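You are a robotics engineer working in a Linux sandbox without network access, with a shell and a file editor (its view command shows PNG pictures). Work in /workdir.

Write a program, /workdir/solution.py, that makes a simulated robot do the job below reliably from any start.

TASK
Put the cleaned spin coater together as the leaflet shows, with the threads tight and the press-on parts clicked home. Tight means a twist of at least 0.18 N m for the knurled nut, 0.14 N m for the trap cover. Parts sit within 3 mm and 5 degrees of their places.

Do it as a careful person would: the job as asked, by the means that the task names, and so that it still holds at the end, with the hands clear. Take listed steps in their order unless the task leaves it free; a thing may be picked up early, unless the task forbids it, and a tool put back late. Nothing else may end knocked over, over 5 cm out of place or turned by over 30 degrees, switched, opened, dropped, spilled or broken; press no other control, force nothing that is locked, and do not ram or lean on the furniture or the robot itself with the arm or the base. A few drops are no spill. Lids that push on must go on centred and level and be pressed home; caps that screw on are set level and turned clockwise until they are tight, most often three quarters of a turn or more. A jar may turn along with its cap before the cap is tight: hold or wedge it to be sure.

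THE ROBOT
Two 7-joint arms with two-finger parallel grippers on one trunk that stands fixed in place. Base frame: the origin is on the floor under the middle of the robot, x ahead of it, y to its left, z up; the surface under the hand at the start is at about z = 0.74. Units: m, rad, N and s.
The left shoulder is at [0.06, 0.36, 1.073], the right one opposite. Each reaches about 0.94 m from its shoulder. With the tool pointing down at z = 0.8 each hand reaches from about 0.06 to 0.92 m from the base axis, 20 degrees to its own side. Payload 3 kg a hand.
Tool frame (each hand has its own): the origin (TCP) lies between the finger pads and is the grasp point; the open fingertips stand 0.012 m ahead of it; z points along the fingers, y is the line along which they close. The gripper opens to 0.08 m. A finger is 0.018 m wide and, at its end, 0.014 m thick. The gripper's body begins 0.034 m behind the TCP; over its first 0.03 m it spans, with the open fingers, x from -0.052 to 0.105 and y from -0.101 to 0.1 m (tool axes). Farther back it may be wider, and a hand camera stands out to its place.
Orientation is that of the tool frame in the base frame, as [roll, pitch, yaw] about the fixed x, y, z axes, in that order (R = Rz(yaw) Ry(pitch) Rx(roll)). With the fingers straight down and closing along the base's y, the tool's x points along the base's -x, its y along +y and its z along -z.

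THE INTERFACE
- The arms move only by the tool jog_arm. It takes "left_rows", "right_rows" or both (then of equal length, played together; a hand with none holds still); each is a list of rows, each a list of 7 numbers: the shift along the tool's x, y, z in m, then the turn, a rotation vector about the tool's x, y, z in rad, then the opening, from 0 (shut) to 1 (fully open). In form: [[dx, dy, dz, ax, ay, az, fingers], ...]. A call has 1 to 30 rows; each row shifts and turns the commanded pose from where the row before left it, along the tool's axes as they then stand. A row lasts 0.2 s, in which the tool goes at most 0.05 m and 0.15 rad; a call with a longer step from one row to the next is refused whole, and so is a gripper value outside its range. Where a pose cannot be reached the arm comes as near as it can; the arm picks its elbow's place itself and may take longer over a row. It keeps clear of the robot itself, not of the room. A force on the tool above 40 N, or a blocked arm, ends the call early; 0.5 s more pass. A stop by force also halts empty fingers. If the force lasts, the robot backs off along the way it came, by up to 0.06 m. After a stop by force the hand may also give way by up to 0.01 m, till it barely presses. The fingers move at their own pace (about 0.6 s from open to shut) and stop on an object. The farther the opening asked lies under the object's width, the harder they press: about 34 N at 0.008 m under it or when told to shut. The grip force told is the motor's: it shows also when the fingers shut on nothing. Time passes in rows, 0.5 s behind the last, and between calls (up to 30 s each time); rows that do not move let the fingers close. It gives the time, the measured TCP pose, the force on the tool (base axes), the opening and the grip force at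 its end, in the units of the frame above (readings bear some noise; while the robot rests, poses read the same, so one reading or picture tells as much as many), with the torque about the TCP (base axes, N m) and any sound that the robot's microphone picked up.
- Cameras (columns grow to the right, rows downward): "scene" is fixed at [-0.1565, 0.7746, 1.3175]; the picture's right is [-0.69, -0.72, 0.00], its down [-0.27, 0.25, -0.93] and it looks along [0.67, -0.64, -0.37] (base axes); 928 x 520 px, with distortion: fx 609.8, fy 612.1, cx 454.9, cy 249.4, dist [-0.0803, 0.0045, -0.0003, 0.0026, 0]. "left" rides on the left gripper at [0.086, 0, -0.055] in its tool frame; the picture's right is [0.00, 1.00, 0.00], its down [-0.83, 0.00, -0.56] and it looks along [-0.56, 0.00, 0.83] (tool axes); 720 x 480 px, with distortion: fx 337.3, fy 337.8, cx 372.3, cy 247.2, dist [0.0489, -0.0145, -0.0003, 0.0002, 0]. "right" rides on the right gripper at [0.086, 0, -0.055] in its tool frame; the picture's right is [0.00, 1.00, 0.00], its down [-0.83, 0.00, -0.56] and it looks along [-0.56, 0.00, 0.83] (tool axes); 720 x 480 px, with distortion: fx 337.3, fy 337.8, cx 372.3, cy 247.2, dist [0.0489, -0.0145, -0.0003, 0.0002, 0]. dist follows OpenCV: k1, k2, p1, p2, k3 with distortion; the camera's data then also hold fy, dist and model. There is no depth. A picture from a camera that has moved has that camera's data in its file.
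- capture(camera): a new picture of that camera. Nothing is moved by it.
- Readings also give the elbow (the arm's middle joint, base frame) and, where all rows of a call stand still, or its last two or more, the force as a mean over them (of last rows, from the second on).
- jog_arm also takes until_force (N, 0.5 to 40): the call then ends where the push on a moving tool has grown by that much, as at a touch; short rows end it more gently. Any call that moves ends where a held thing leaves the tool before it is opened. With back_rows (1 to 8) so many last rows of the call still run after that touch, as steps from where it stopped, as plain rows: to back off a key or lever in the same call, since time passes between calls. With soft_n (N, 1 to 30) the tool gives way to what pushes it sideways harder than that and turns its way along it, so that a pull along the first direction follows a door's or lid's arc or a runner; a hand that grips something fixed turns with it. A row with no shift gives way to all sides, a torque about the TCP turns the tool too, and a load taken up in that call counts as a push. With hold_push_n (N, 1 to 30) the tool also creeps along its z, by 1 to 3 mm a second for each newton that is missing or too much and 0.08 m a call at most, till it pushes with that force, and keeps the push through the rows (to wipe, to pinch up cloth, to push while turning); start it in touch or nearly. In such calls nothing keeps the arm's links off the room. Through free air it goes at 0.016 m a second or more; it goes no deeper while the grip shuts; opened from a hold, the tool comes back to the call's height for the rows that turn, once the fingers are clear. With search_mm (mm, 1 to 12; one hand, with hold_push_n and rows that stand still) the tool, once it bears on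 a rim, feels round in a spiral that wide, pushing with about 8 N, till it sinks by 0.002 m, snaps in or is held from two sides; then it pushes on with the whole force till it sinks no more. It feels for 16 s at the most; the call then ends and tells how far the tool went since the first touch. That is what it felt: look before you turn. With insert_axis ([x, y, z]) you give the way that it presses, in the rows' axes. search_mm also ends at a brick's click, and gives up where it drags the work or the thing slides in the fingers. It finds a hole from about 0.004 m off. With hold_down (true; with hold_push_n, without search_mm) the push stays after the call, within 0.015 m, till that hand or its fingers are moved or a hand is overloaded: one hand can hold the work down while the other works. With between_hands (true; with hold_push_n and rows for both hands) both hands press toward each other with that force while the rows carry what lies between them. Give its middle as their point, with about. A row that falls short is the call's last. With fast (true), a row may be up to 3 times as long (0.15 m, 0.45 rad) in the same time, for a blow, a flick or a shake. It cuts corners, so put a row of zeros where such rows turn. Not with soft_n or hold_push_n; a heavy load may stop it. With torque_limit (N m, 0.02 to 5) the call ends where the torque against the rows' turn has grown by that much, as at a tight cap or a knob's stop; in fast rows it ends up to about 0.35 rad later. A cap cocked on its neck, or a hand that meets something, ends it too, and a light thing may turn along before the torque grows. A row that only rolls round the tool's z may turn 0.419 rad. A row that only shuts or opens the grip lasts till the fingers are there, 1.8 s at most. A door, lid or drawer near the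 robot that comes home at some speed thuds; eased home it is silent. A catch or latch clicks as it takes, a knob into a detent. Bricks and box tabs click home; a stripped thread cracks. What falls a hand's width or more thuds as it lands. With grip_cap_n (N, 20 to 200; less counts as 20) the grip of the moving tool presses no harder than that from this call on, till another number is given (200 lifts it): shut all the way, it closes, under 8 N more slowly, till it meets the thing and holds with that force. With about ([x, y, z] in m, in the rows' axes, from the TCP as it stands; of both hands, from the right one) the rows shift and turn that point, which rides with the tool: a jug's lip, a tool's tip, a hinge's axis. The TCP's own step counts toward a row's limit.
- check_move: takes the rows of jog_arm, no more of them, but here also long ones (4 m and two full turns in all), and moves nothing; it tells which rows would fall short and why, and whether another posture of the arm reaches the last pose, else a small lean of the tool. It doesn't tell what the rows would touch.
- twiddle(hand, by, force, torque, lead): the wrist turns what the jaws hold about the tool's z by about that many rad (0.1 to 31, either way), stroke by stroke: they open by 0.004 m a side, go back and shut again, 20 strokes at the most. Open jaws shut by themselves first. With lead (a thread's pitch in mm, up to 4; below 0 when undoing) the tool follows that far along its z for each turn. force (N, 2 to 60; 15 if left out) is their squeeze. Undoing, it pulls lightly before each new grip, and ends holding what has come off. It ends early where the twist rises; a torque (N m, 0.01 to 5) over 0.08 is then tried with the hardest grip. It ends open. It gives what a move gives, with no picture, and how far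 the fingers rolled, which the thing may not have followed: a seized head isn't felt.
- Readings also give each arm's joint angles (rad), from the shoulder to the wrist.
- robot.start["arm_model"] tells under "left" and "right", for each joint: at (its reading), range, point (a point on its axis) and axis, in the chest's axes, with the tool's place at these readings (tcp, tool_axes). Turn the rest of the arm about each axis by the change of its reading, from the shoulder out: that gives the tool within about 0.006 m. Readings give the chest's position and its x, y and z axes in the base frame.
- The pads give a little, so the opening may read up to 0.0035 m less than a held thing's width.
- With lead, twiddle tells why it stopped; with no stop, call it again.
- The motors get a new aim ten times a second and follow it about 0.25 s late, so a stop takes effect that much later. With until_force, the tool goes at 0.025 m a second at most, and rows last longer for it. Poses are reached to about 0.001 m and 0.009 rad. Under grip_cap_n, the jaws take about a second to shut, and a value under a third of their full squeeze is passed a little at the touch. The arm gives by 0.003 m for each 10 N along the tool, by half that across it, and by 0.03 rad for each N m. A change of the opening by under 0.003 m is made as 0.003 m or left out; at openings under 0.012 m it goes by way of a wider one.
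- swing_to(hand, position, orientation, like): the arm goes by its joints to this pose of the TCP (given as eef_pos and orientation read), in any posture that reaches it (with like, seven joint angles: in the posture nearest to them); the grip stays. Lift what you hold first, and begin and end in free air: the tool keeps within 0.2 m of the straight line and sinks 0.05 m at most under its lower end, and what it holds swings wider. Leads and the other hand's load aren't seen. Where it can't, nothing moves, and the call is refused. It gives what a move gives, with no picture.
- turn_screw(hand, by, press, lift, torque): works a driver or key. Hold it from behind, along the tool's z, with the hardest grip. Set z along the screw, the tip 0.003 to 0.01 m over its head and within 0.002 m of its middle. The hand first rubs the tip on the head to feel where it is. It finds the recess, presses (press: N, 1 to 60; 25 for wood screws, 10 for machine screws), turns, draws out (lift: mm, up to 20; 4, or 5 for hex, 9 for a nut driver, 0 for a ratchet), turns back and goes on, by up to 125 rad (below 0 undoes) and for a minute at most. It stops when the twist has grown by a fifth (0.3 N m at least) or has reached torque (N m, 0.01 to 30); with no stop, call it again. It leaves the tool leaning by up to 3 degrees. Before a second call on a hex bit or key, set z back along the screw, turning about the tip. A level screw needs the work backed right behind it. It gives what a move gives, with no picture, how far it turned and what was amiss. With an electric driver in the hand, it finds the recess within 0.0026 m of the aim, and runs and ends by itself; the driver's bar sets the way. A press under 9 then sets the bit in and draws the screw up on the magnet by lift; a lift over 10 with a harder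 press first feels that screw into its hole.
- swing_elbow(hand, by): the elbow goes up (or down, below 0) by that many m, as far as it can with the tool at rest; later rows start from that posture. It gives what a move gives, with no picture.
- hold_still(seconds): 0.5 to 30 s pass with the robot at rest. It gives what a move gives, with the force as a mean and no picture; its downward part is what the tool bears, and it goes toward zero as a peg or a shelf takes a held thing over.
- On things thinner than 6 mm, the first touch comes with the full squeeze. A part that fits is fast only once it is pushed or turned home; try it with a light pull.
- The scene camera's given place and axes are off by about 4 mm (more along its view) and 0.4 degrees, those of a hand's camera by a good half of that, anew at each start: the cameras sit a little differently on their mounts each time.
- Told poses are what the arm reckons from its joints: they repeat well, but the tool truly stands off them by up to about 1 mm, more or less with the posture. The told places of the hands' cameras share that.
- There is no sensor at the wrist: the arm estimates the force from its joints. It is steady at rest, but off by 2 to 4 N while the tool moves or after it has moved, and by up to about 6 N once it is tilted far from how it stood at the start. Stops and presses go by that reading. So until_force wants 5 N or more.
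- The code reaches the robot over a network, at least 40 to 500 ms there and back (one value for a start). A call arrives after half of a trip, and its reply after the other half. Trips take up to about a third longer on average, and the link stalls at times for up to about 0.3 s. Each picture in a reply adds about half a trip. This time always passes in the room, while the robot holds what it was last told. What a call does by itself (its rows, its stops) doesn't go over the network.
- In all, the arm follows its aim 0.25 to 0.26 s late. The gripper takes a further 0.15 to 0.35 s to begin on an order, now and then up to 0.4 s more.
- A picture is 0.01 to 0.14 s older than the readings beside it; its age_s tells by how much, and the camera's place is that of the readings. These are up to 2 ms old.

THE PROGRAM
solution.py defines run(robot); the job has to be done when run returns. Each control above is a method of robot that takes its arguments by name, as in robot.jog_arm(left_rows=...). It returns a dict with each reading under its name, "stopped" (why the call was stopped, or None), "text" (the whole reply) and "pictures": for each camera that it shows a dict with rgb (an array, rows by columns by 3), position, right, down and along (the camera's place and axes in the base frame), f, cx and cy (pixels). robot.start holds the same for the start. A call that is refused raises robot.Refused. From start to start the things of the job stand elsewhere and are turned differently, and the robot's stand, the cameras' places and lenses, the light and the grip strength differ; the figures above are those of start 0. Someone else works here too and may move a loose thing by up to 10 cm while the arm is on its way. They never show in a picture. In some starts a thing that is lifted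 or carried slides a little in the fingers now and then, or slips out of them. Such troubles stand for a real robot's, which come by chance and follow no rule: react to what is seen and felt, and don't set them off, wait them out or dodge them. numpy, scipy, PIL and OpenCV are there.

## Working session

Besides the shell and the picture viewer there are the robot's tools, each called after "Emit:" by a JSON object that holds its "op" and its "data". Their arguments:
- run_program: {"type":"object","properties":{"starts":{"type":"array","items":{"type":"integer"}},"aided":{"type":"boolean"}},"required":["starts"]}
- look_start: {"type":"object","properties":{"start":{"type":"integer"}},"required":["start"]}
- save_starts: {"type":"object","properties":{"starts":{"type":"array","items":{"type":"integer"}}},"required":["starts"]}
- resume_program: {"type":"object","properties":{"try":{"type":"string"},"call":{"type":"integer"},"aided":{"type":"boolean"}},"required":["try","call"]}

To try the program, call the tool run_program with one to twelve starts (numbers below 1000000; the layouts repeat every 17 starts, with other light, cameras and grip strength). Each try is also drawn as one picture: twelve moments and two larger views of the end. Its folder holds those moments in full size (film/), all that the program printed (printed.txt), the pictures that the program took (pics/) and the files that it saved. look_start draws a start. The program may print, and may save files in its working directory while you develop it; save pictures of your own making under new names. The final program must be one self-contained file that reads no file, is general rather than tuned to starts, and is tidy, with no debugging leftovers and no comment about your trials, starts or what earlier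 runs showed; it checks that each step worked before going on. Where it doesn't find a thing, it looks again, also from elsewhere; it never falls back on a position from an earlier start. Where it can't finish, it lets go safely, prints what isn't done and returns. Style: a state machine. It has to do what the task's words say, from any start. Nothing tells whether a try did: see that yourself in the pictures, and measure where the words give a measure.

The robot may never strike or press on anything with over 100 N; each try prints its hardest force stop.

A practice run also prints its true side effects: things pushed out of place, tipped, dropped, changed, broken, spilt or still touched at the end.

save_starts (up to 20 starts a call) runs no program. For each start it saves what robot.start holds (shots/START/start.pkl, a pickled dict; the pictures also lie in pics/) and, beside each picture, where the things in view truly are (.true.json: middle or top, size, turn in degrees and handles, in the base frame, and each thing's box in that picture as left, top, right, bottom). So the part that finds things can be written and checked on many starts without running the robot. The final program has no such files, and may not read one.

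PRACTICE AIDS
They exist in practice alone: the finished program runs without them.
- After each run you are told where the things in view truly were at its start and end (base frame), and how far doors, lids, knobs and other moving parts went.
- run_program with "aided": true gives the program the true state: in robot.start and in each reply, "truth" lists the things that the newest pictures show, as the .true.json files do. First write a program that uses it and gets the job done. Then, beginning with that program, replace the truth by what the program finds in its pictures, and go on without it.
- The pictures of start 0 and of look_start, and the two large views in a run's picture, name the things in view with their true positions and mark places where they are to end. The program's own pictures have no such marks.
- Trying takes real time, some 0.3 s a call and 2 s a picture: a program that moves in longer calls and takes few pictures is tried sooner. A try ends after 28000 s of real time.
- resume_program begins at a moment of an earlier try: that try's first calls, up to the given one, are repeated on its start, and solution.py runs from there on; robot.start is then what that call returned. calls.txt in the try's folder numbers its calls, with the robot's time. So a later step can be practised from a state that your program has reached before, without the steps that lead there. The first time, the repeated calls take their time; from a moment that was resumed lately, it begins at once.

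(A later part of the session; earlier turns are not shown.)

```bash
cd /workdir && cat src/a_geometry.py src/b_solids.py src/c_catalogue.py
```

```text
import itertools
from collections import Counter
from dataclasses import dataclass, field, replace
from enum import Enum, auto

import cv2
import numpy as np
from scipy import fft
from scipy.spatial.transform import Rotation

MM = 1e-3
UP = np.array([0.0, 0.0, 1.0])


# --------------------------------------------------------------------------------------
# Frames
# --------------------------------------------------------------------------------------

def turn(vector):
    """Rotation matrix of a rotation vector."""
    return cv2.Rodrigues(np.asarray(vector, float))[0]


def turn_vector(matrix):
    return Rotation.from_matrix(matrix).as_rotvec()


def frame(position=(0, 0, 0), rotation=None):
    pose = np.eye(4)
    pose[:3, 3] = position
    if rotation is not None:
        pose[:3, :3] = rotation
    return pose


def upright(x, y, z, yaw=0.0):
    return frame((x, y, z), turn(yaw * UP))


def shifted(pose, shift):
    return frame(pose[:3, 3] + shift, pose[:3, :3])


def inverse(pose):
    return frame(-pose[:3, 3] @ pose[:3, :3], pose[:3, :3].T)


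def carry(pose, points):
    """Points given in the frame `pose`, expressed in its parent frame."""
    return np.asarray(points) @ pose[:3, :3].T + pose[:3, 3]


def unit(vectors):
    return vectors / np.maximum(np.linalg.norm(vectors, axis=-1, keepdims=True), 1e-12)


def wrap(angle):
    return (angle + np.pi) % (2 * np.pi) - np.pi


def heading(pose):
    return np.arctan2(pose[1, 0], pose[0, 0])


def roll_pitch_yaw(pose):
    yaw = heading(pose)
    rest = turn(-yaw * UP) @ pose[:3, :3]
    return [float(np.arctan2(-rest[1, 2], rest[1, 1])), float(np.arctan2(-rest[2, 0], rest[0, 0])), float(yaw)]


def angle_between(a, b):
    return np.arctan2(np.linalg.norm(np.cross(a, b)), np.dot(a, b))


def turn_onto(a, b):
    """The smallest rotation that takes direction a to direction b."""
    return turn(unit(np.cross(a, b)) * angle_between(a, b))


# --------------------------------------------------------------------------------------
# Solids. They are described in mm and answer in m.
# --------------------------------------------------------------------------------------

def circle(radius, centre):
    """Points and tangents along a level circle."""
    angles = np.linspace(0, 2 * np.pi, int(np.clip(radius / MM * 4, 16, 96)), endpoint=False)
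    ring = np.c_[np.cos(angles), np.sin(angles), np.zeros_like(angles)]
    return centre + radius * ring, np.cross(UP, ring)


def segment(start, end):
    """Points and tangents along a straight edge."""
    count = int(np.clip(np.linalg.norm(end - start) / (1.6 * MM), 2, 50))
    along = (np.arange(count)[:, None] + 0.5) / count
    return start + along * (end - start), np.tile(unit(end - start), (count, 1))


def joined(curves):
    return tuple(np.vstack([np.zeros((0, 3))] + [curve[i] for curve in curves]) for i in (0, 1))


class Turned:
    """A body of revolution about z.

    `section` lists the corners (radius, height) of its cut, counter-clockwise, `rims`
    the circles (radius, height) that show as edges, and `marks` those seen only from near.
    """

    CELL = 0.2 * MM
    MARGIN = 3 * MM
    NEAR = 0.22

    def __init__(self, section, rims=(), marks=(), at=(0, 0)):
        self.section = np.array(section, float) * MM
        self.origin = np.array([*at, 0]) * MM
        self.rims, self.marks = (joined([circle(r * MM, self.origin + h * MM * UP) for r, h in circles])
                                 for circles in (rims, marks))
        self.skin = joined([circle(r, self.origin + h * UP) for r, h in self.section])[0][::3]
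        (_, low), (radius, high) = self.section.min(0), self.section.max(0)
        self.centre = self.origin + (low + high) / 2 * UP
        self.reach = np.hypot(radius, (high - low) / 2)
        self.corner = np.array([0, low - self.MARGIN])
        size = (np.array([radius, high]) + self.MARGIN - self.corner) / self.CELL
        inside = np.zeros(size[::-1].astype(int) + 1, np.uint8)
        cv2.fillPoly(inside, [np.rint((self.section - self.corner) / self.CELL).astype(int)], 1)
        self.table = self.CELL * (cv2.distanceTransform(1 - inside, cv2.DIST_L2, 0)
                                  - cv2.distanceTransform(inside, cv2.DIST_L2, 0))

    def distance(self, points):
        offset = points - self.origin
        cell = (np.c_[np.hypot(offset[:, 0], offset[:, 1]), offset[:, 2]] - self.corner) / self.CELL
        near = np.clip(cell, 0, np.array(self.table.shape[::-1]) - 1)
        column, row = np.rint(near).astype(int).T
        return self.table[row, column] + np.linalg.norm(cell - near, axis=1) * self.CELL

    def edges(self, eye):
        """The rims, and the outline of the outer walls as seen from `eye`."""
        curves = [self.rims] + [self.marks] * bool(np.linalg.norm(eye - self.centre) < self.NEAR)
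        x, y, z = eye - self.origin
        for low, high in zip(self.section, np.roll(self.section, -1, 0)):
            spread, rise = high - low
            cosine = (low[0] * rise + spread * (z - low[1])) / max(rise * np.hypot(x, y), 1e-9)
            if rise > 3 * MM and abs(cosine) < 0.9:
                for angle in np.arctan2(y, x) + np.array([-1, 1]) * np.arccos(cosine):
                    ends = [(r * np.cos(angle), r * np.sin(angle), h) for r, h in (low, high)]
                    curves.append(segment(*(self.origin + ends)))
        return joined(curves)


class Block:
    """A box between two corners, with holes drawn on its top: (x, radius, is square)."""

    def __init__(self, low, high, holes=(), lean=0.0):
        low, high = np.array(low) * MM, np.array(high) * MM
        self.axes = turn((0, lean, 0))
        self.half = (high - low) / 2
        self.centre = self.axes @ (low + high) / 2
        self.reach = np.linalg.norm(self.half)
        corners = np.array(list(itertools.product(*zip(low, high))))
        curves = [segment(a, b) for a, b in itertools.combinations(corners, 2)
                  if np.count_nonzero(a != b) == 1]
        for x, radius, square in holes:
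            middle = np.array([x * MM, 0, high[2]])
            ends = middle + radius * MM * np.array([(1, 1, 0), (-1, 1, 0), (-1, -1, 0), (1, -1, 0)])
            curves += (list(map(segment, ends, np.roll(ends, 1, 0))) if square
                       else [circle(radius * MM, middle)])
        self.rims = tuple(part @ self.axes.T for part in joined(curves))
        self.skin = self.rims[0][::3]

    def distance(self, points):
        beyond = np.abs((points - self.centre) @ self.axes) - self.half
        return np.linalg.norm(np.maximum(beyond, 0), axis=1) + np.minimum(beyond.max(1), 0)

    def edges(self, eye):
        return self.rims


@dataclass
class Body:
    """Some solids at a pose."""

    solids: list
    pose: np.ndarray

    @property
    def centre(self):
        return carry(self.pose, max(self.solids, key=lambda solid: solid.reach).centre)

    @property
    def skin(self):
        """Points on its edges, to stand for it in tests of room."""
        return carry(self.pose, np.vstack([solid.skin for solid in self.solids]))

    @property
    def ground(self):
        """The point under its middle, level with its lowest one."""
        skin = self.skin
        return np.r_[(skin.min(0) + skin.max(0))[:2] / 2, skin[:, 2].min()]

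    def moved(self, motion):
        return Body(self.solids, motion @ self.pose)

    def edges(self, eye):
        """Points and tangents along its edges, hidden ones included."""
        points, tangents = joined([solid.edges(carry(inverse(self.pose), eye)) for solid in self.solids])
        return carry(self.pose, points), tangents @ self.pose[:3, :3].T

    def hides(self, points, eye):
        """For each point, whether the body stands between it and the eye."""
        points, eye = carry(inverse(self.pose), points), carry(inverse(self.pose), eye)
        rays, lengths = unit(eye - points), np.linalg.norm(eye - points, axis=1)
        hidden = np.zeros(len(points), bool)
        for solid in self.solids:
            nearest = ((solid.centre - points) * rays).sum(1)
            chord = solid.reach ** 2 + nearest ** 2 - ((solid.centre - points) ** 2).sum(1)
            chord = np.sqrt(np.maximum(chord, 0))
            travelled = np.maximum(nearest - chord, 0.8 * MM)
            limit = np.minimum(nearest + chord, lengths)
            for step in range(30):
                live = np.flatnonzero((travelled < limit) & ~hidden)
                if not live.size:
                    break
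                gap = solid.distance(points[live] + rays[live] * travelled[live, None])
                hidden[live] = gap < -0.3 * MM
                travelled[live] += np.maximum(gap, (0.6 + 0.1 * step) * MM)
        return hidden


def standing(body):
    """The body, turned as it is, on the level z = 0 and with its middle over the origin."""
    return body.moved(frame(-body.ground))


def clearance(points, bodies, enough=0.03):
    """The least distance from the points to the bodies, counted up to `enough`."""
    least = enough
    for body in bodies:
        local = carry(inverse(body.pose), points)
        for solid in body.solids:
            near = ((local - solid.centre) ** 2).sum(1) < (solid.reach + enough) ** 2
            if near.any():
                least = min(least, solid.distance(local[near]).min())
    return least


# --------------------------------------------------------------------------------------
# The coater's parts and the things around them. Lengths are in mm, heights from the foot.
# --------------------------------------------------------------------------------------

def drum(radius, top, foot=0, bore=0, chamfer=0, hollow=None, rims=(), **more):
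    """A cylinder or tube, with the rims that it has anyway and some more.

    `hollow` is the radius and the depth of a recess in its foot.
    """
    inner, depth = hollow or (bore, 0)
    own = [(inner, foot), (radius, foot), (radius, top - chamfer), (radius - chamfer, top), (bore, top)]
    section = own + [(bore, foot + depth), (inner, foot + depth)] * bool(hollow)
    return Turned(section, [rim for rim in sorted(set(own)) + list(rims) if rim[0] > 0], **more)


def chuck(radius, grooves):
    marks = [(middle + side, 22.2) for middle in grooves for side in (-0.5, 0.5)]
    return [drum(radius, 22, 15, marks=marks), drum(9.4, 15, hollow=(4.4, 12))]


TABLE = 0.74
DECK = 63
SPINDLE, POST, KNOB_SHAFT = (-58, 0), (47, 0), (110, -66)
JAR_RING, TRAP, SMALL_PEG, MEDIUM_PEG = (110, -12), (110, 58), (47, -60), (47, 62)

HOUSING = [Block((-139, -89, 6), (139, 89, DECK - 0.5))]
FIXTURES = [
    drum(18, 83, DECK, at=SPINDLE, chamfer=2), drum(5.9, 95, 83, at=SPINDLE),
    drum(4, 108, 95, at=SPINDLE, chamfer=1), drum(12.9, 113, DECK, at=POST),
    Block((42, -5, 113), (52, 5, 187)), drum(4, 203.5, 187, at=POST, chamfer=1),
    drum(24, 75, DECK, bore=21, rims=[(21, DECK)], at=JAR_RING),
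    drum(14.4, 71.3, DECK, at=TRAP),
    drum(2.9, 85.6, 72, at=TRAP, chamfer=0.8), drum(7, 65, DECK, at=KNOB_SHAFT),
    drum(2.9, 77, 65, at=KNOB_SHAFT, chamfer=0.8),
    drum(4, 75, DECK, at=SMALL_PEG, chamfer=1), drum(4, 75, DECK, at=MEDIUM_PEG, chamfer=1)]

LEAFLET = [Block((0, -210, 0), (1, 210, 312), lean=np.radians(29))]
LEAFLET_FOOT = [Block((0, -210, 0), (1, 210, 1))]
BESIDE_LEAFLET = [Block((0, low, 0), (1, low + 100, 1)) for low in (-320, 220)]
STAND = [Block((-54, -24, 0), (54, 24, 27))]
LINER_BOX = [Block((-90, -54.5, 0), (90, 54.5, 60))]


@dataclass(eq=False)
class Part:
    """A part, where it belongs and how it is handled."""

    name: str
    solids: list
    tint: tuple           # how much lighter than the table it looks, at least and at most, and how much redder
    place: tuple          # in the base's frame
    mouth: float          # height of its foot over the table as it meets what takes it
    seat: float           # the same when it is home
    grips: tuple          # heights over its foot at which the fingers may take it
    width: float          # between the fingers
    host: str = None      # the part that takes it, if not the base
    rests: float = None   # height of its foot before it is pressed or screwed home
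    wall: tuple = None    # radius, height and thickness of a wall that may be pinched
    clicks: bool = False
    pitch: float = 0.0
    tight: float = 0.0    # N m
    offsets: tuple = ()   # places along a bar at which it may be taken
    tube: bool = False    # both of its ends look alike

    def __post_init__(self):
        self.rests = self.rests or self.seat
        self.home = frame(np.array([*self.place, self.seat]) * MM)
        skin = Body(self.solids, np.eye(4)).skin
        outline = np.c_[np.hypot(skin[:, 0], skin[:, 1]), skin[:, 2]]
        (self.radius, self.height), self.size = outline.max(0), np.ptp(skin, axis=0).max()
        self.stances = [standing(Body(self.solids, frame(rotation=turn((0, slope, 0))))).pose
                        for slope in ([0] if self.offsets else hull_slopes(outline))]

    def radii(self, heights):
        """Its outer radius at each of the heights."""
        radii = np.arange(0, self.radius, 0.25 * MM)
        points = np.stack(np.broadcast_arrays(radii, 0, heights[:, None]), -1).reshape(-1, 3)
        inside = np.min([solid.distance(points) for solid in self.solids], axis=0) < 0
        return (inside.reshape(-1, len(radii)) * radii).max(1)


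def hull_slopes(outline):
    """The slopes, from 0 at the foot to pi at the top, of the sides on which a turned body can rest."""
    hull = cv2.convexHull(np.vstack([outline, outline * (-1, 1)]).astype(np.float32))[:, 0]
    sides = np.roll(hull, -1, 0) - hull
    return sorted({round(abs(np.arctan2(rise, run)), 3) for run, rise in sides if np.hypot(run, rise) > 6.5 * MM})


PARTS = {part.name: part for part in [
    Part("catch bowl",
         [drum(65, 42, bore=62.2, rims=[(62, 4)]), Turned([(21, 0), (63, 0), (63, 4), (21, 4)]),
          drum(21.8, 18, 4, bore=18.5)],
         (0.34, 0.34, 0.05), SPINDLE, 83, 62, (19,), 43.6, wall=(63.6, 40, 2.8)),
    Part("spindle guard", [drum(26, 12, bore=6.5, chamfer=2, hollow=(23, 8))],
         (0.4, 0.75, -0.15), SPINDLE, 87, 75.3, (14,), 52),
    Part("large chuck", chuck(25, (7.5, 14.9, 21.2)),
         (-2, -0.6, 0.04), SPINDLE, 108, 95.6, (22,), 50, rests=97.3, clicks=True),
    Part("fragment adapter", [drum(28.8, 10, bore=2.5, hollow=(25.6, 6), marks=[(4.3, 10.7), (5.9, 10.7)])],
         (0.3, 0.6, -0.07), SPINDLE, 118, 111.6, (13.5,), 57.6, host="large chuck"),
    Part("splash ring",
         [Turned([(58, 0), (61.5, 0), (61.5, 7), (67, 7), (67, 10), (62, 10), (45.5, 26), (45.5, 39),
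                  (42, 39), (42, 23), (58, 7)], [(67, 7), (67, 10), (45.5, 26), (45.5, 39), (42, 38.5)])],
         (0.1, 0.1, 0.02), SPINDLE, 104, 97.8, (), 0, host="catch bowl", wall=(43.75, 41.5, 3.5)),
    Part("lid",
         [drum(46.9, 9.5, 6, bore=8), Turned([(38, 0), (41.5, 0), (41.5, 6), (38, 6)]),
          drum(15, 26.5, 10, bore=8)],
         (-0.84, -0.84, 0.1), SPINDLE, 137, 131, (24,), 30, host="splash ring"),
    Part("speed knob", [drum(11.7, 17.6, hollow=(3.4, 12))],
         (-0.6, -0.43, 0.94), KNOB_SHAFT, 77, 64.5, (16, 20), 23.4, rests=65.8, clicks=True),
    Part("waste jar",
         [Turned([(0, 0), (19, 0), (20, 1), (20, 34), (14, 40), (14, 50), (0, 50)],
                 [(19.3, 0), (20, 15.3), (20, 29), (20, 34), (14, 50)])],
         (-0.47, 0, 0.4), JAR_RING, 75, 62.8, (32, 36), 40),
    Part("bronze element", [drum(9, 24, bore=3.4)],
         (-0.7, -0.25, 0.35), TRAP, 86, 71, (20, 25), 18, tube=True),
    Part("vent cap", [drum(18, 12, hollow=(14.5, 8)), drum(3, 18, 12)],
         (0.35, 0.7, -0.1), JAR_RING, 113, 104.5, (13.5,), 36, host="waste jar", rests=105.7, clicks=True),
    Part("trap cover", [drum(18.5, 42, hollow=(15, 39))],
         (0, 0.55, -0.09), TRAP, 72, 63, (38,), 37, rests=67.5, pitch=1.5, tight=0.14),
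    Part("small chuck", [drum(7.5, 22, hollow=(4.4, 12), marks=[(r, 22.2) for r in (1.7, 2.7, 4, 5, 5.9)])],
         (-1.8, -0.6, 0.02), SMALL_PEG, 75, 63, (21, 26), 15),
    Part("medium chuck", chuck(16, (4.8, 9.55, 13.55)),
         (-1.8, -0.3, 0.05), MEDIUM_PEG, 75, 63, (22, 26), 32),
    Part("post sleeve", [drum(12.5, 58, bore=7.8)],
         (-0.4, 0.4, -0.02), POST, 187, 113, (60,), 25, tube=True),
    Part("dispense arm", [Block((-119, -14, 0), (14, 14, 16), [(0, 5.3, True), (-105, 4.3, False)])],
         (-1.4, -1.4, 0.13), POST, 187, 171, (14,), 28, offsets=(-24, -8, -44, -64, -84, -104)),
    Part("knurled nut", [drum(13.3, 16, 7.5, bore=4), drum(9, 7.5, bore=4)],
         (0.1, 0.4, 0.03), POST, 203.5, 187, (15,), 26.6, rests=194.5, pitch=1.25, tight=0.18),
    Part("syringe filter", [drum(3.7, 27), drum(15.1, 34, 27), drum(7.1, 44, 35, bore=3.4)],
         (0.4, 0.5, 0.02), SPINDLE, 187, 160, (37.5,), 30, host="dispense arm"),
    Part("resist syringe",
         [Turned([(0, 0), (2.7, 0), (2.7, 8), (11, 12), (11, 73.6), (0, 73.6)],
                 [(2.7, 0), (11, 12), (11, 73.6)],
                 [(11, h + side) for h in (23.5, 33.5, 43.5, 53.5) for side in (-0.4, 0.4)])],
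         (-0.5, -0.4, 0.6), SPINDLE, 205, 197, (45, 58, 32, 66), 22, host="syringe filter", rests=199, clicks=True),
    Part("syringe head", [drum(14.5, 14.7, hollow=(11.4, 8)), drum(3, 22.2, 15.5)],
         (-1.8, -0.55, 0.08), SPINDLE, 271, 263, (13.5,), 29, host="resist syringe", rests=269, clicks=True)]}
```

```bash
cd /workdir && cat src/d_arm.py src/e_vision.py
```

```text
# --------------------------------------------------------------------------------------
# Arms
# --------------------------------------------------------------------------------------

FULL_OPENING, NARROWEST = 0.08, 0.0125
SLACK, RELEASE = 0.010, 0.006
DOWN = np.diag([-1.0, 1.0, -1.0])
GAZE = np.array([-0.56, 0, 0.83])   # the way that a hand's camera looks, in the tool frame


class Setback(Exception):
    """A step did not go as planned."""


def tool_axes(yaw, tilt=0.0):
    """Fingers down. At yaw 0 the camera is toward the robot; a tilt raises the camera."""
    return turn(yaw * UP) @ turn((0, tilt, 0)) @ DOWN


def back(pose, distance):
    """The tool's pose drawn back along its fingers."""
    return pose @ frame((0, 0, -distance))


def lean_and_yaw(axes):
    """Splits the tool's axes into a lean from straight down and a roll about the fingers."""
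    lean = turn_onto(-UP, axes[:, 2])
    return turn_vector(lean), heading(lean.T @ axes @ DOWN)


def slab(xs, ys, zs, spacing=6):
    sides = [np.linspace(low, high, int(abs(high - low) / spacing) + 2 if high != low else 1)
             for low, high in (xs, ys, zs)]
    return np.stack(np.meshgrid(*sides), -1).reshape(-1, 3) * MM


PALM = np.vstack([
    slab((-20, 20), (-102, 102), (-34, -34)), slab((-22, 22), (-102, 102), (-70, -70), 11),
    slab((-52, -30), (-15, 15), (-40, -40)), slab((78, 107), (-13, 13), (-44, -44)),
    slab((20, 107), (-10, 10), (-68, -68)), slab((-22, 22), (-102, 102), (-105, -105), 11),
    *(circle(r * MM, z * MM * UP)[0] for r, z in ((32, -95), (44, -110), (44, -125), (70, -135),
                                                  (90, -140), (90, -200)))])
HAND_SOLIDS = [Block((-21, -102, -115), (21, 102, -34)), Block((-52, -15, -83), (-30, 15, -40)),
               Block((78, -13, -80), (107, 13, -44)), Block((20, -10, -80), (107, 10, -68)),
               drum(44, -95, -135), drum(90, -135, -320)]
PAD = slab((-9, 9), (0, 0), (-6, 12), 1)


def finger_points(opening):
    half = opening / 2 / MM
    finger = np.vstack([slab((-wide, wide), (half, half + thick), (z, z), 4) for z, wide, thick
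                        in ((12, 9, 14), (2, 9, 16.5), (-6, 9.5, 19), (-14, 10, 21.5), (-24, 10, 26))])
    return np.vstack([finger, finger * (1, -1, 1)])


def hand_points(opening):
    """Points on the hand's surface in the tool frame."""
    return np.vstack([PALM, finger_points(opening)])


def hand_body(pose, opening):
    """The hand with the wrist behind it, as something in the way."""
    half = opening / 2 / MM
    fingers = [Block((-wide, min(sides), low), (wide, max(sides), high))
               for wide, thick, low, high in ((9, 17, -6, 12), (10, 27, -34, -6))
               for sides in ((half, half + thick), (-half, -half - thick))]
    return Body(HAND_SOLIDS + fingers, pose)


class Linkage:
    """An arm's joints, to tell beforehand which poses it reaches."""

    MARGINS = (0.2, 0.15, 0.2, 0.58, 0.2, 0.12, 0.25), (-0.2, -0.15, -0.2, -0.07, -0.2, -0.12, -0.25)

    def __init__(self, model, chest):
        self.rest = np.array(model["at"])
        self.low, self.high = np.array(model["range"]).T + self.MARGINS
        self.pivots = carry(chest, model["point"])
        self.axes = unit(np.array(model["axis"]) @ chest[:3, :3].T)
        self.tool = chest @ frame(model["tcp"], np.transpose(model["tool_axes"]))

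    def forward(self, joints):
        """Tool position and axes, and the joints' pivots and axes, for rows of angles."""
        spin, shift = np.tile(np.eye(3), (len(joints), 1, 1)), np.zeros((len(joints), 3))
        pivots, axes = [], []
        for pivot, axis, angle in zip(self.pivots, self.axes, (joints - self.rest).T):
            pivots.append(spin @ pivot + shift)
            axes.append(spin @ axis)
            spin = spin @ Rotation.from_rotvec(angle[:, None] * axis).as_matrix()
            shift = pivots[-1] - spin @ pivot
        return (spin @ self.tool[:3, 3] + shift, spin @ self.tool[:3, :3],
                np.stack(pivots, 1), np.stack(axes, 1))

    def poses(self, joints):
        return list(map(frame, *self.forward(joints)[:2]))

    def solve(self, poses, seeds):
        """Joint angles near the seeds, and whether they reach the poses well inside the stops."""
        joints = np.clip(seeds, self.low, self.high)
        for _ in range(40):
            position, spin, pivots, axes = self.forward(joints)
            error = np.c_[poses[:, :3, 3] - position,
                          0.3 * turn_vector(poses[:, :3, :3] @ spin.transpose(0, 2, 1))]
            slope = np.concatenate([np.cross(axes, position[:, None] - pivots), 0.3 * axes], 2)
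            normal = slope.transpose(0, 2, 1) @ slope + 4e-4 * np.eye(6)
            step = (slope @ np.linalg.solve(normal, error[..., None]))[..., 0]
            step /= np.maximum(1, np.abs(step).max(1, keepdims=True) / 0.3)
            joints = np.clip(joints + step, self.low, self.high)
        return joints, np.linalg.norm(error, axis=1) < 0.5 * MM


class Arm:
    """One arm with its gripper."""

    STEP, TURN = 0.045, 0.14

    def __init__(self, robot, hand, reading):
        self.robot, self.hand = robot, hand
        self.side = 1 if hand == "left" else -1
        self.reading = reading   # the latest one, shared by both arms
        chest = frame(reading["chest position"], np.transpose(reading["chest axes"]))
        self.linkage = Linkage(reading["arm_model"][hand], chest)
        self.asked = FULL_OPENING
        self.mount = np.eye(4)
        self.heard = ""

    def told(self, name):
        return np.array(self.reading[f"{self.hand}_{name}"], float)

    @property
    def pose(self):
        axes = Rotation.from_euler("xyz", self.told("orientation")).as_matrix()
        return frame(self.told("eef_pos"), axes)

    @property
    def opening(self):
        return float(self.told("opening"))

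    def postures(self, poses, seeds=None):
        """Elbow-up joint angles for the poses, and whether each is in reach."""
        if seeds is None:
            seeds = []
            for pose in poses:
                x, y, _ = pose[:3, 3] - self.linkage.pivots[0]
                bearing = self.side * np.arctan2(y, x)
                roll = self.side * lean_and_yaw(pose[:3, :3])[1] - bearing
                seeds.append((-bearing, 0.3, 0, 1.9, 0, 1.3, wrap(roll + np.pi / 4) - np.pi / 4))
        return self.linkage.solve(np.array(poses), np.array(seeds))

    def rows(self, poses, step):
        rows, here = [], self.pose
        for goal in poses:
            change = inverse(here) @ goal
            shift, spin = change[:3, 3], turn_vector(change[:3, :3])
            count = int(max(np.linalg.norm(shift) / step, np.linalg.norm(spin) / self.TURN)) + 1
            rows += [[*(shift @ turn(spin * i / count) / count), *(spin / count)] for i in range(count)]
            here = goal
        return rows

    def call(self, control, **arguments):
        """Calls one of the robot's controls; tells why it was stopped, if it was."""
        reply = control(**arguments)
        self.reading.update(reply)
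        self.heard += reply.get("heard") or ""
        return reply.get("stopped")

    def play(self, rows, **options):
        """Runs the rows; tells why they were stopped, if they were."""
        rows = [[*map(float, row), self.asked / FULL_OPENING] for row in rows]
        for first in range(0, len(rows), 30):
            if stopped := self.call(self.robot.jog_arm, **{f"{self.hand}_rows": rows[first:first + 30]}, **options):
                return stopped
        return None

    def move(self, *poses, step=STEP):
        """Goes through free air."""
        self.check(self.play(self.rows(poses, step) + [np.zeros(6)]), poses[-1])

    def nudge(self, goal):
        """Goes gently toward the goal, as far as that can be done."""
        self.play(self.rows([goal], 0.02), until_force=25)

    def swing(self, goal, posture):
        """Goes through free air, all joints in step.

        It does so in legs that are nearly straight, which leave the robot no other way to choose.
        """
        start = self.told("joint angles")
        for legs in range(1, 13):
            joints = np.linspace(start, posture, 2 * legs + 1)
            poses = np.array(self.linkage.poses(joints))
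            places = poses[:, :3, 3]
            if np.linalg.norm(places[1::2] - (places[:-1:2] + places[2::2]) / 2, axis=1).max() < 0.025:
                break
        for pose, angles in zip([*poses[2:-1:2], goal], joints[2::2]):
            self.check(self.call(self.robot.swing_to, hand=self.hand, position=pose[:3, 3].tolist(),
                                 orientation=roll_pitch_yaw(pose), like=angles.tolist()), pose)

    def check(self, stopped, goal):
        miss = inverse(goal) @ self.pose
        if stopped:
            raise Setback(stopped)
        if np.linalg.norm(miss[:3, 3]) > 8 * MM or np.linalg.norm(turn_vector(miss[:3, :3])) > 0.05:
            raise Setback("the arm fell short")

    def feel(self, shift, force=8.0, step=5 * MM):
        """Shifts the tool slowly; tells whether it met something on the way."""
        goal = shifted(self.pose, shift)
        met = bool(self.play(self.rows([goal], step), until_force=force))
        short = (inverse(self.pose) @ goal)[:3, 3]
        if not met and np.linalg.norm(short) > 1.2 * MM:
            self.play([(*-short, 0, 0, 0)])
            return True
        return met

    def close_in(self, goal):
        """Brings the open fingers to the goal along their own axis, feeling over the last of the way."""
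        self.move(back(goal, 0.03), step=0.02)
        self.feel((goal - self.pose)[:3, 3])
        if np.linalg.norm((goal - self.pose)[:3, 3]) > 3.5 * MM:
            raise Setback("something is in the fingers' way")

    def search(self, force):
        """Feels round for the way in, pressing straight down."""
        down = (-UP @ self.pose[:3, :3]).tolist()
        self.play(np.zeros((10, 6)), hold_push_n=force, search_mm=4, insert_axis=down)

    def roll(self, angle, pace=0.4, **options):
        """Turns about the fingers; tells why it was stopped, if it was, and how far it got."""
        count, before = int(np.ceil(abs(angle) / pace - 1e-6)), self.pose
        stopped = self.play([(0, 0, 0, 0, 0, angle / count)] * count, **options)
        return stopped, angle / 2 + wrap(heading(inverse(before) @ self.pose) - angle / 2)

    def ask_opening(self, width):
        """Sets the opening that the fingers take with the next move."""
        self.asked = float(np.clip(width, NARROWEST, FULL_OPENING))

    def open(self, width):
        self.ask_opening(width)
        self.play([np.zeros(6)])

    def shut(self):
        self.asked = 0.0
        self.play([np.zeros(6)])

    def grips(self, width):
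        return self.asked == 0 and max(width - 5 * MM, 1.2 * MM) < self.opening < width + 2.5 * MM

    def look(self):
        self.call(self.robot.capture, camera=self.hand)
        return View(self.reading["pictures"][self.hand], self)


# --------------------------------------------------------------------------------------
# Pictures, and models held against their edges
# --------------------------------------------------------------------------------------

class Layer:
    """An image of real values, kept as whole numbers to spare memory."""

    def __init__(self, values, kind=np.int16):
        self.step = np.float32(max(np.abs(values).max(), 1e-6) / np.iinfo(kind).max)
        self.steps = np.rint(values / self.step).astype(kind)

    @property
    def values(self):
        return self.steps * self.step

    def at(self, pixels):
        """Its values at any array of pixel positions."""
        flat, depth = np.asarray(pixels, np.float32).reshape(-1, 2), self.steps.shape[2:]
        rows = np.pad(flat, ((0, -len(flat) % 512 + 512), (0, 0))).reshape(-1, 512, 2)
        steps = cv2.remap(self.steps, rows, None, cv2.INTER_LINEAR)
        return steps.reshape(-1, *depth)[:len(flat)].reshape(pixels.shape[:-1] + depth) * self.step


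def edge_field(image, floor):
    """Per pixel the direction of the edge as (cos, sin) of twice its angle, up to 1 long."""
    across, down = (cv2.Sobel(image, -1, *order, scale=1 / 8) for order in ((1, 0), (0, 1)))
    xx, yy, xy = (cv2.GaussianBlur(cv2.transform(a * b, np.ones((1, 3))), (0, 0), 0.6)
                  for a, b in ((across, across), (down, down), (across, down)))
    strength = np.sqrt(xx + yy) + 1e-6
    return np.dstack([yy - xx, -2 * xy]) / (strength * (strength + floor))[..., None]


def doubled(directions):
    x, y = np.moveaxis(unit(directions), -1, 0)
    return np.stack([x * x - y * y, 2 * x * y], -1)


def finger_hulls(opening):
    """Corners of convex pieces that cover the fingers, in the tool frame."""
    half = opening / 2 / MM
    levels = [[(x, half + y, z) for x in (-wide, wide) for y in span] for z, wide, span
              in ((12.5, 9.5, (-0.3, 14.5)), (-6.5, 9.5, (-0.3, 18)), (-36, 12, (4, 40)))]
    return [np.array(low + high) * (1, side, 1) * MM
            for low, high in zip(levels, levels[1:]) for side in (-1, 1)]


class View:
    """A picture from a hand's camera, freed of distortion."""

    def __init__(self, picture, arm):
        self.arm = arm
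        self.lens = np.array([[picture["f"], 0, picture["cx"]],
                              [0, picture.get("fy", picture["f"]), picture["cy"]], [0, 0, 1]])
        axes = np.transpose([picture["right"], picture["down"], picture["along"]])
        self.told = frame(picture["position"], Rotation.from_matrix(axes).as_matrix())
        self.tool = arm.pose
        rgb = np.asarray(picture["rgb"], np.float32)
        self.size = rgb.shape[1::-1]
        source, _ = cv2.initUndistortRectifyMap(self.lens, np.array(picture.get("dist", np.zeros(5))),
                                                None, self.lens, self.size, cv2.CV_32FC2)
        image = cv2.GaussianBlur(cv2.remap(rgb, source, None, cv2.INTER_CUBIC), (0, 0), 0.6)
        self.grain = 3 + 2 * float(np.median(np.linalg.norm(np.diff(image, axis=1), axis=2)))
        usable = ((source > 0) & (source < np.array(self.size) - 1)).all(2).astype(np.uint8)
        for hull in finger_hulls(arm.opening):
            corners = self.project(carry(self.tool, hull))
            cv2.fillConvexPoly(usable, cv2.convexHull(np.rint(corners).astype(np.int32)), 0)
        usable = cv2.erode(usable, np.ones((5, 5)), borderValue=0)
        self.image, self.usable = Layer(image), Layer(usable, np.uint8)
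        self.field = Layer(edge_field(image, self.grain) * usable[..., None])

    @property
    def pose(self):
        return self.told @ self.arm.mount

    @property
    def eye(self):
        return self.pose[:3, 3]

    def pixels(self, seen):
        """Pixel positions of points given in the camera's frame."""
        return seen @ self.lens[:2].T / np.maximum(seen[..., 2:], 5 * MM)

    def project(self, points):
        return self.pixels(carry(inverse(self.pose), points))

    def shows(self, points, others=()):
        """Which of the points lie in the picture with nothing in front of them."""
        shown = self.usable.at(self.project(points)) > 0.99
        shown &= carry(inverse(self.pose), points)[:, 2] > 0.01
        for body in others:
            shown[shown] = ~body.hides(points[shown], self.eye)
        return shown

    def tint(self, body):
        """How much lighter and how much redder than its surroundings the body looks."""
        pixels = self.project(body.edges(self.eye)[0])
        middle = (pixels.min(0) + pixels.max(0)) / 2
        inside, around = np.zeros((2, *self.size[::-1]), np.uint8)
        cv2.fillConvexPoly(inside, cv2.convexHull(np.rint(0.8 * pixels + 0.2 * middle).astype(np.int32)), 1)
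        cv2.circle(around, np.rint(middle).astype(int), int(1.5 * np.abs(pixels - middle).max() + 25), 1, -1)
        own, other = (np.median(self.image.steps[mask > 0], axis=0) * self.image.step + 2
                      for mask in (inside, around - inside))
        red, green, _ = np.log(np.maximum(own, 1) / np.maximum(other, 1))
        return green, red - green


class Sight:
    """The edges of some bodies that one view shows."""

    def __init__(self, view, bodies, others=()):
        self.view = view
        points, tangents = joined([body.edges(view.eye) for body in bodies])
        shown = view.shows(points, [*bodies, *others])
        self.points, self.tangents = points[shown], tangents[shown]

    def trace(self, motions):
        """The edges' pixels and directions after one motion of the bodies, or each of many."""
        seen = np.swapaxes(inverse(self.view.pose) @ motions, -1, -2)
        pixels, ahead = (self.view.pixels(points @ seen[..., :3, :3] + seen[..., 3:, :3])
                         for points in (self.points, self.points + 0.1 * MM * self.tangents))
        return pixels, ahead - pixels

    def agreement(self, motions):
        """For each motion, how much the picture bears the edges out, summed over their points."""
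        sums = []
        for some in np.array_split(motions, len(motions) * len(self.points) // 60000 + 1):
            pixels, directions = self.trace(some)
            aligned = (self.view.field.at(pixels) * doubled(directions)).sum(-1)
            sums.append(np.maximum(aligned, -0.1).sum(-1))
        return np.concatenate(sums)

    def matches(self, motion, reach):
        """For each point the picture's edge nearby: its pixel, its normal and a weight."""
        pixels, directions = self.trace(motion)
        normals = unit(directions)[:, ::-1] * (1, -1)
        steps = np.arange(-reach - 0.75, reach + 0.76, 0.25)
        strip = self.view.image.at(pixels[:, None] + steps[:, None] * normals[:, None])
        slope = np.linalg.norm(strip[:, 4:] - strip[:, :-4], axis=2)
        before, here, after = slope[:, :-2], slope[:, 1:-1], slope[:, 2:]
        offsets = steps[3:-3] + 0.125 * (after - before) / np.maximum(2 * here - before - after, 1e-3)
        merit = here / (here + self.view.grain) * ((here >= before) & (here > after))
        best = np.arange(len(pixels)), (merit * np.exp(-0.5 * (steps[3:-3] / reach) ** 2)).argmax(1)
        found = pixels + np.clip(offsets[best], -reach, reach)[:, None] * normals
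        aligned = (self.view.field.at(found) * doubled(directions)).sum(1)
        return found, normals, np.maximum(aligned, 0) * (merit[best] > 0)


def support(sights, motion=np.eye(4)):
    """The share of the visible edges that the pictures bear out."""
    count = sum(len(sight.points) for sight in sights)
    return sum(sight.agreement(motion[None])[0] for sight in sights) / max(count, 30)


def fit(sights, motion, spreads, reaches=(2.5, 1.5, 1.25)):
    """Adjusts some values until the edges lie on those in the pictures.

    motion(values, sight) moves the sight's edges; `spreads` tells how far each value may be
    expected to lie from zero.
    """
    scaled = np.zeros(len(spreads))
    for reach in reaches if sights else ():
        matches = [sight.matches(motion(scaled * spreads, sight), reach) for sight in sights]
        trust = np.concatenate([weight for _, _, weight in matches])

        def misses(trial):
            return np.concatenate([((sight.trace(motion(trial * spreads, sight))[0] - found) * normals).sum(1)
                                   for sight, (found, normals, _) in zip(sights, matches)])

        miss = misses(scaled)
        slope = np.transpose([(misses(scaled + 0.01 * row) - miss) / 0.01 for row in np.eye(len(scaled))])
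        step = np.zeros_like(scaled)
        for _ in range(8):
            weighted = slope.T * trust / (1 + ((miss + slope @ step) / (0.4 * reach)) ** 2)
            step = -np.linalg.solve(weighted @ slope + 4 * np.eye(len(step)), weighted @ miss + 4 * scaled)
        scaled = scaled + step
    return scaled * spreads


def about(pivot, changes):
    """The motions that shift along and turn about the pivot's axes by six values each."""
    motions = np.tile(np.eye(4), (*changes.shape[:-1], 1, 1))
    motions[..., :3, :3] = Rotation.from_rotvec(changes[..., 3:]).as_matrix()
    motions[..., :3, 3] = changes[..., :3]
    return pivot @ motions @ inverse(pivot)


def freedom(x=0.0, y=0.0, z=0.0, roll=0.0, pitch=0.0, yaw=0.0):
    """Six values for `about`, of shifts in mm and turns in degrees."""
    return np.r_[np.array([x, y, z]) * MM, np.radians([roll, pitch, yaw])]


def sights_of(views, bodies, others=()):
    return [sight for sight in (Sight(view, bodies, others) for view in views) if len(sight.points) > 5]


def trials(sights, pivot, spans):
    """Motions about the pivot that cover the spans finely enough for these sights."""
    pace = min(np.linalg.norm(sight.view.eye - pivot[:3, 3]) for sight in sights) / 170
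    lever = max(np.linalg.norm(sight.points - pivot[:3, 3], axis=1).mean() for sight in sights)
    counts = np.minimum(np.ceil(spans * np.repeat([1, lever], 3) / pace), 14).astype(int)
    grid = itertools.product(*(np.linspace(-span, span, 2 * n + 1) for span, n in zip(spans, counts)))
    return about(pivot, np.array(list(grid)))


def evidence(sights, motions):
    """For each motion, what speaks for the edges: those borne out count for it, the others against."""
    return sum(sight.agreement(motions) - 0.3 * len(sight.points) for sight in sights)


def settle(views, bodies, others, spreads, spans=None, pivot=None):
    """The motion that brings the bodies onto their edges in the views, and its support.

    All motions within `spans` are tried first; the best one is then refined.
    """
    pivot = frame(bodies[0].centre) if pivot is None else pivot
    sights, rough = sights_of(views, bodies, others), np.eye(4)
    if sights and spans is not None:
        motions = trials(sights, pivot, spans)
        rough = motions[evidence(sights, motions).argmax()]
        pivot = rough @ pivot
        sights = sights_of(views, [body.moved(rough) for body in bodies], others)
    fine = about(pivot, fit(sights, lambda change, _: about(pivot, change), spreads))
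    return fine @ rough, support(sights, fine)


def fit_camera(arm, views, body):
    """Finds how the arm's camera really sits from its views of a known body."""
    spreads = np.r_[freedom(3, 3, 0.1, yaw=1), freedom(2, 2, 3, 0.25, 0.25, 0.25)]
    for _ in range(2):
        pivot = frame(body.centre)
        values = fit(sights_of(views, [body]),
                     lambda trial, sight: inverse(about(sight.view.pose, trial[6:])) @ about(pivot, trial[:6]),
                     spreads, (6, 4, 2.5, 1.5, 1.25))
        arm.mount = arm.mount @ about(np.eye(4), values[6:])
        body = body.moved(about(pivot, values[:6]))
    return body, support(sights_of(views, [body]))
```

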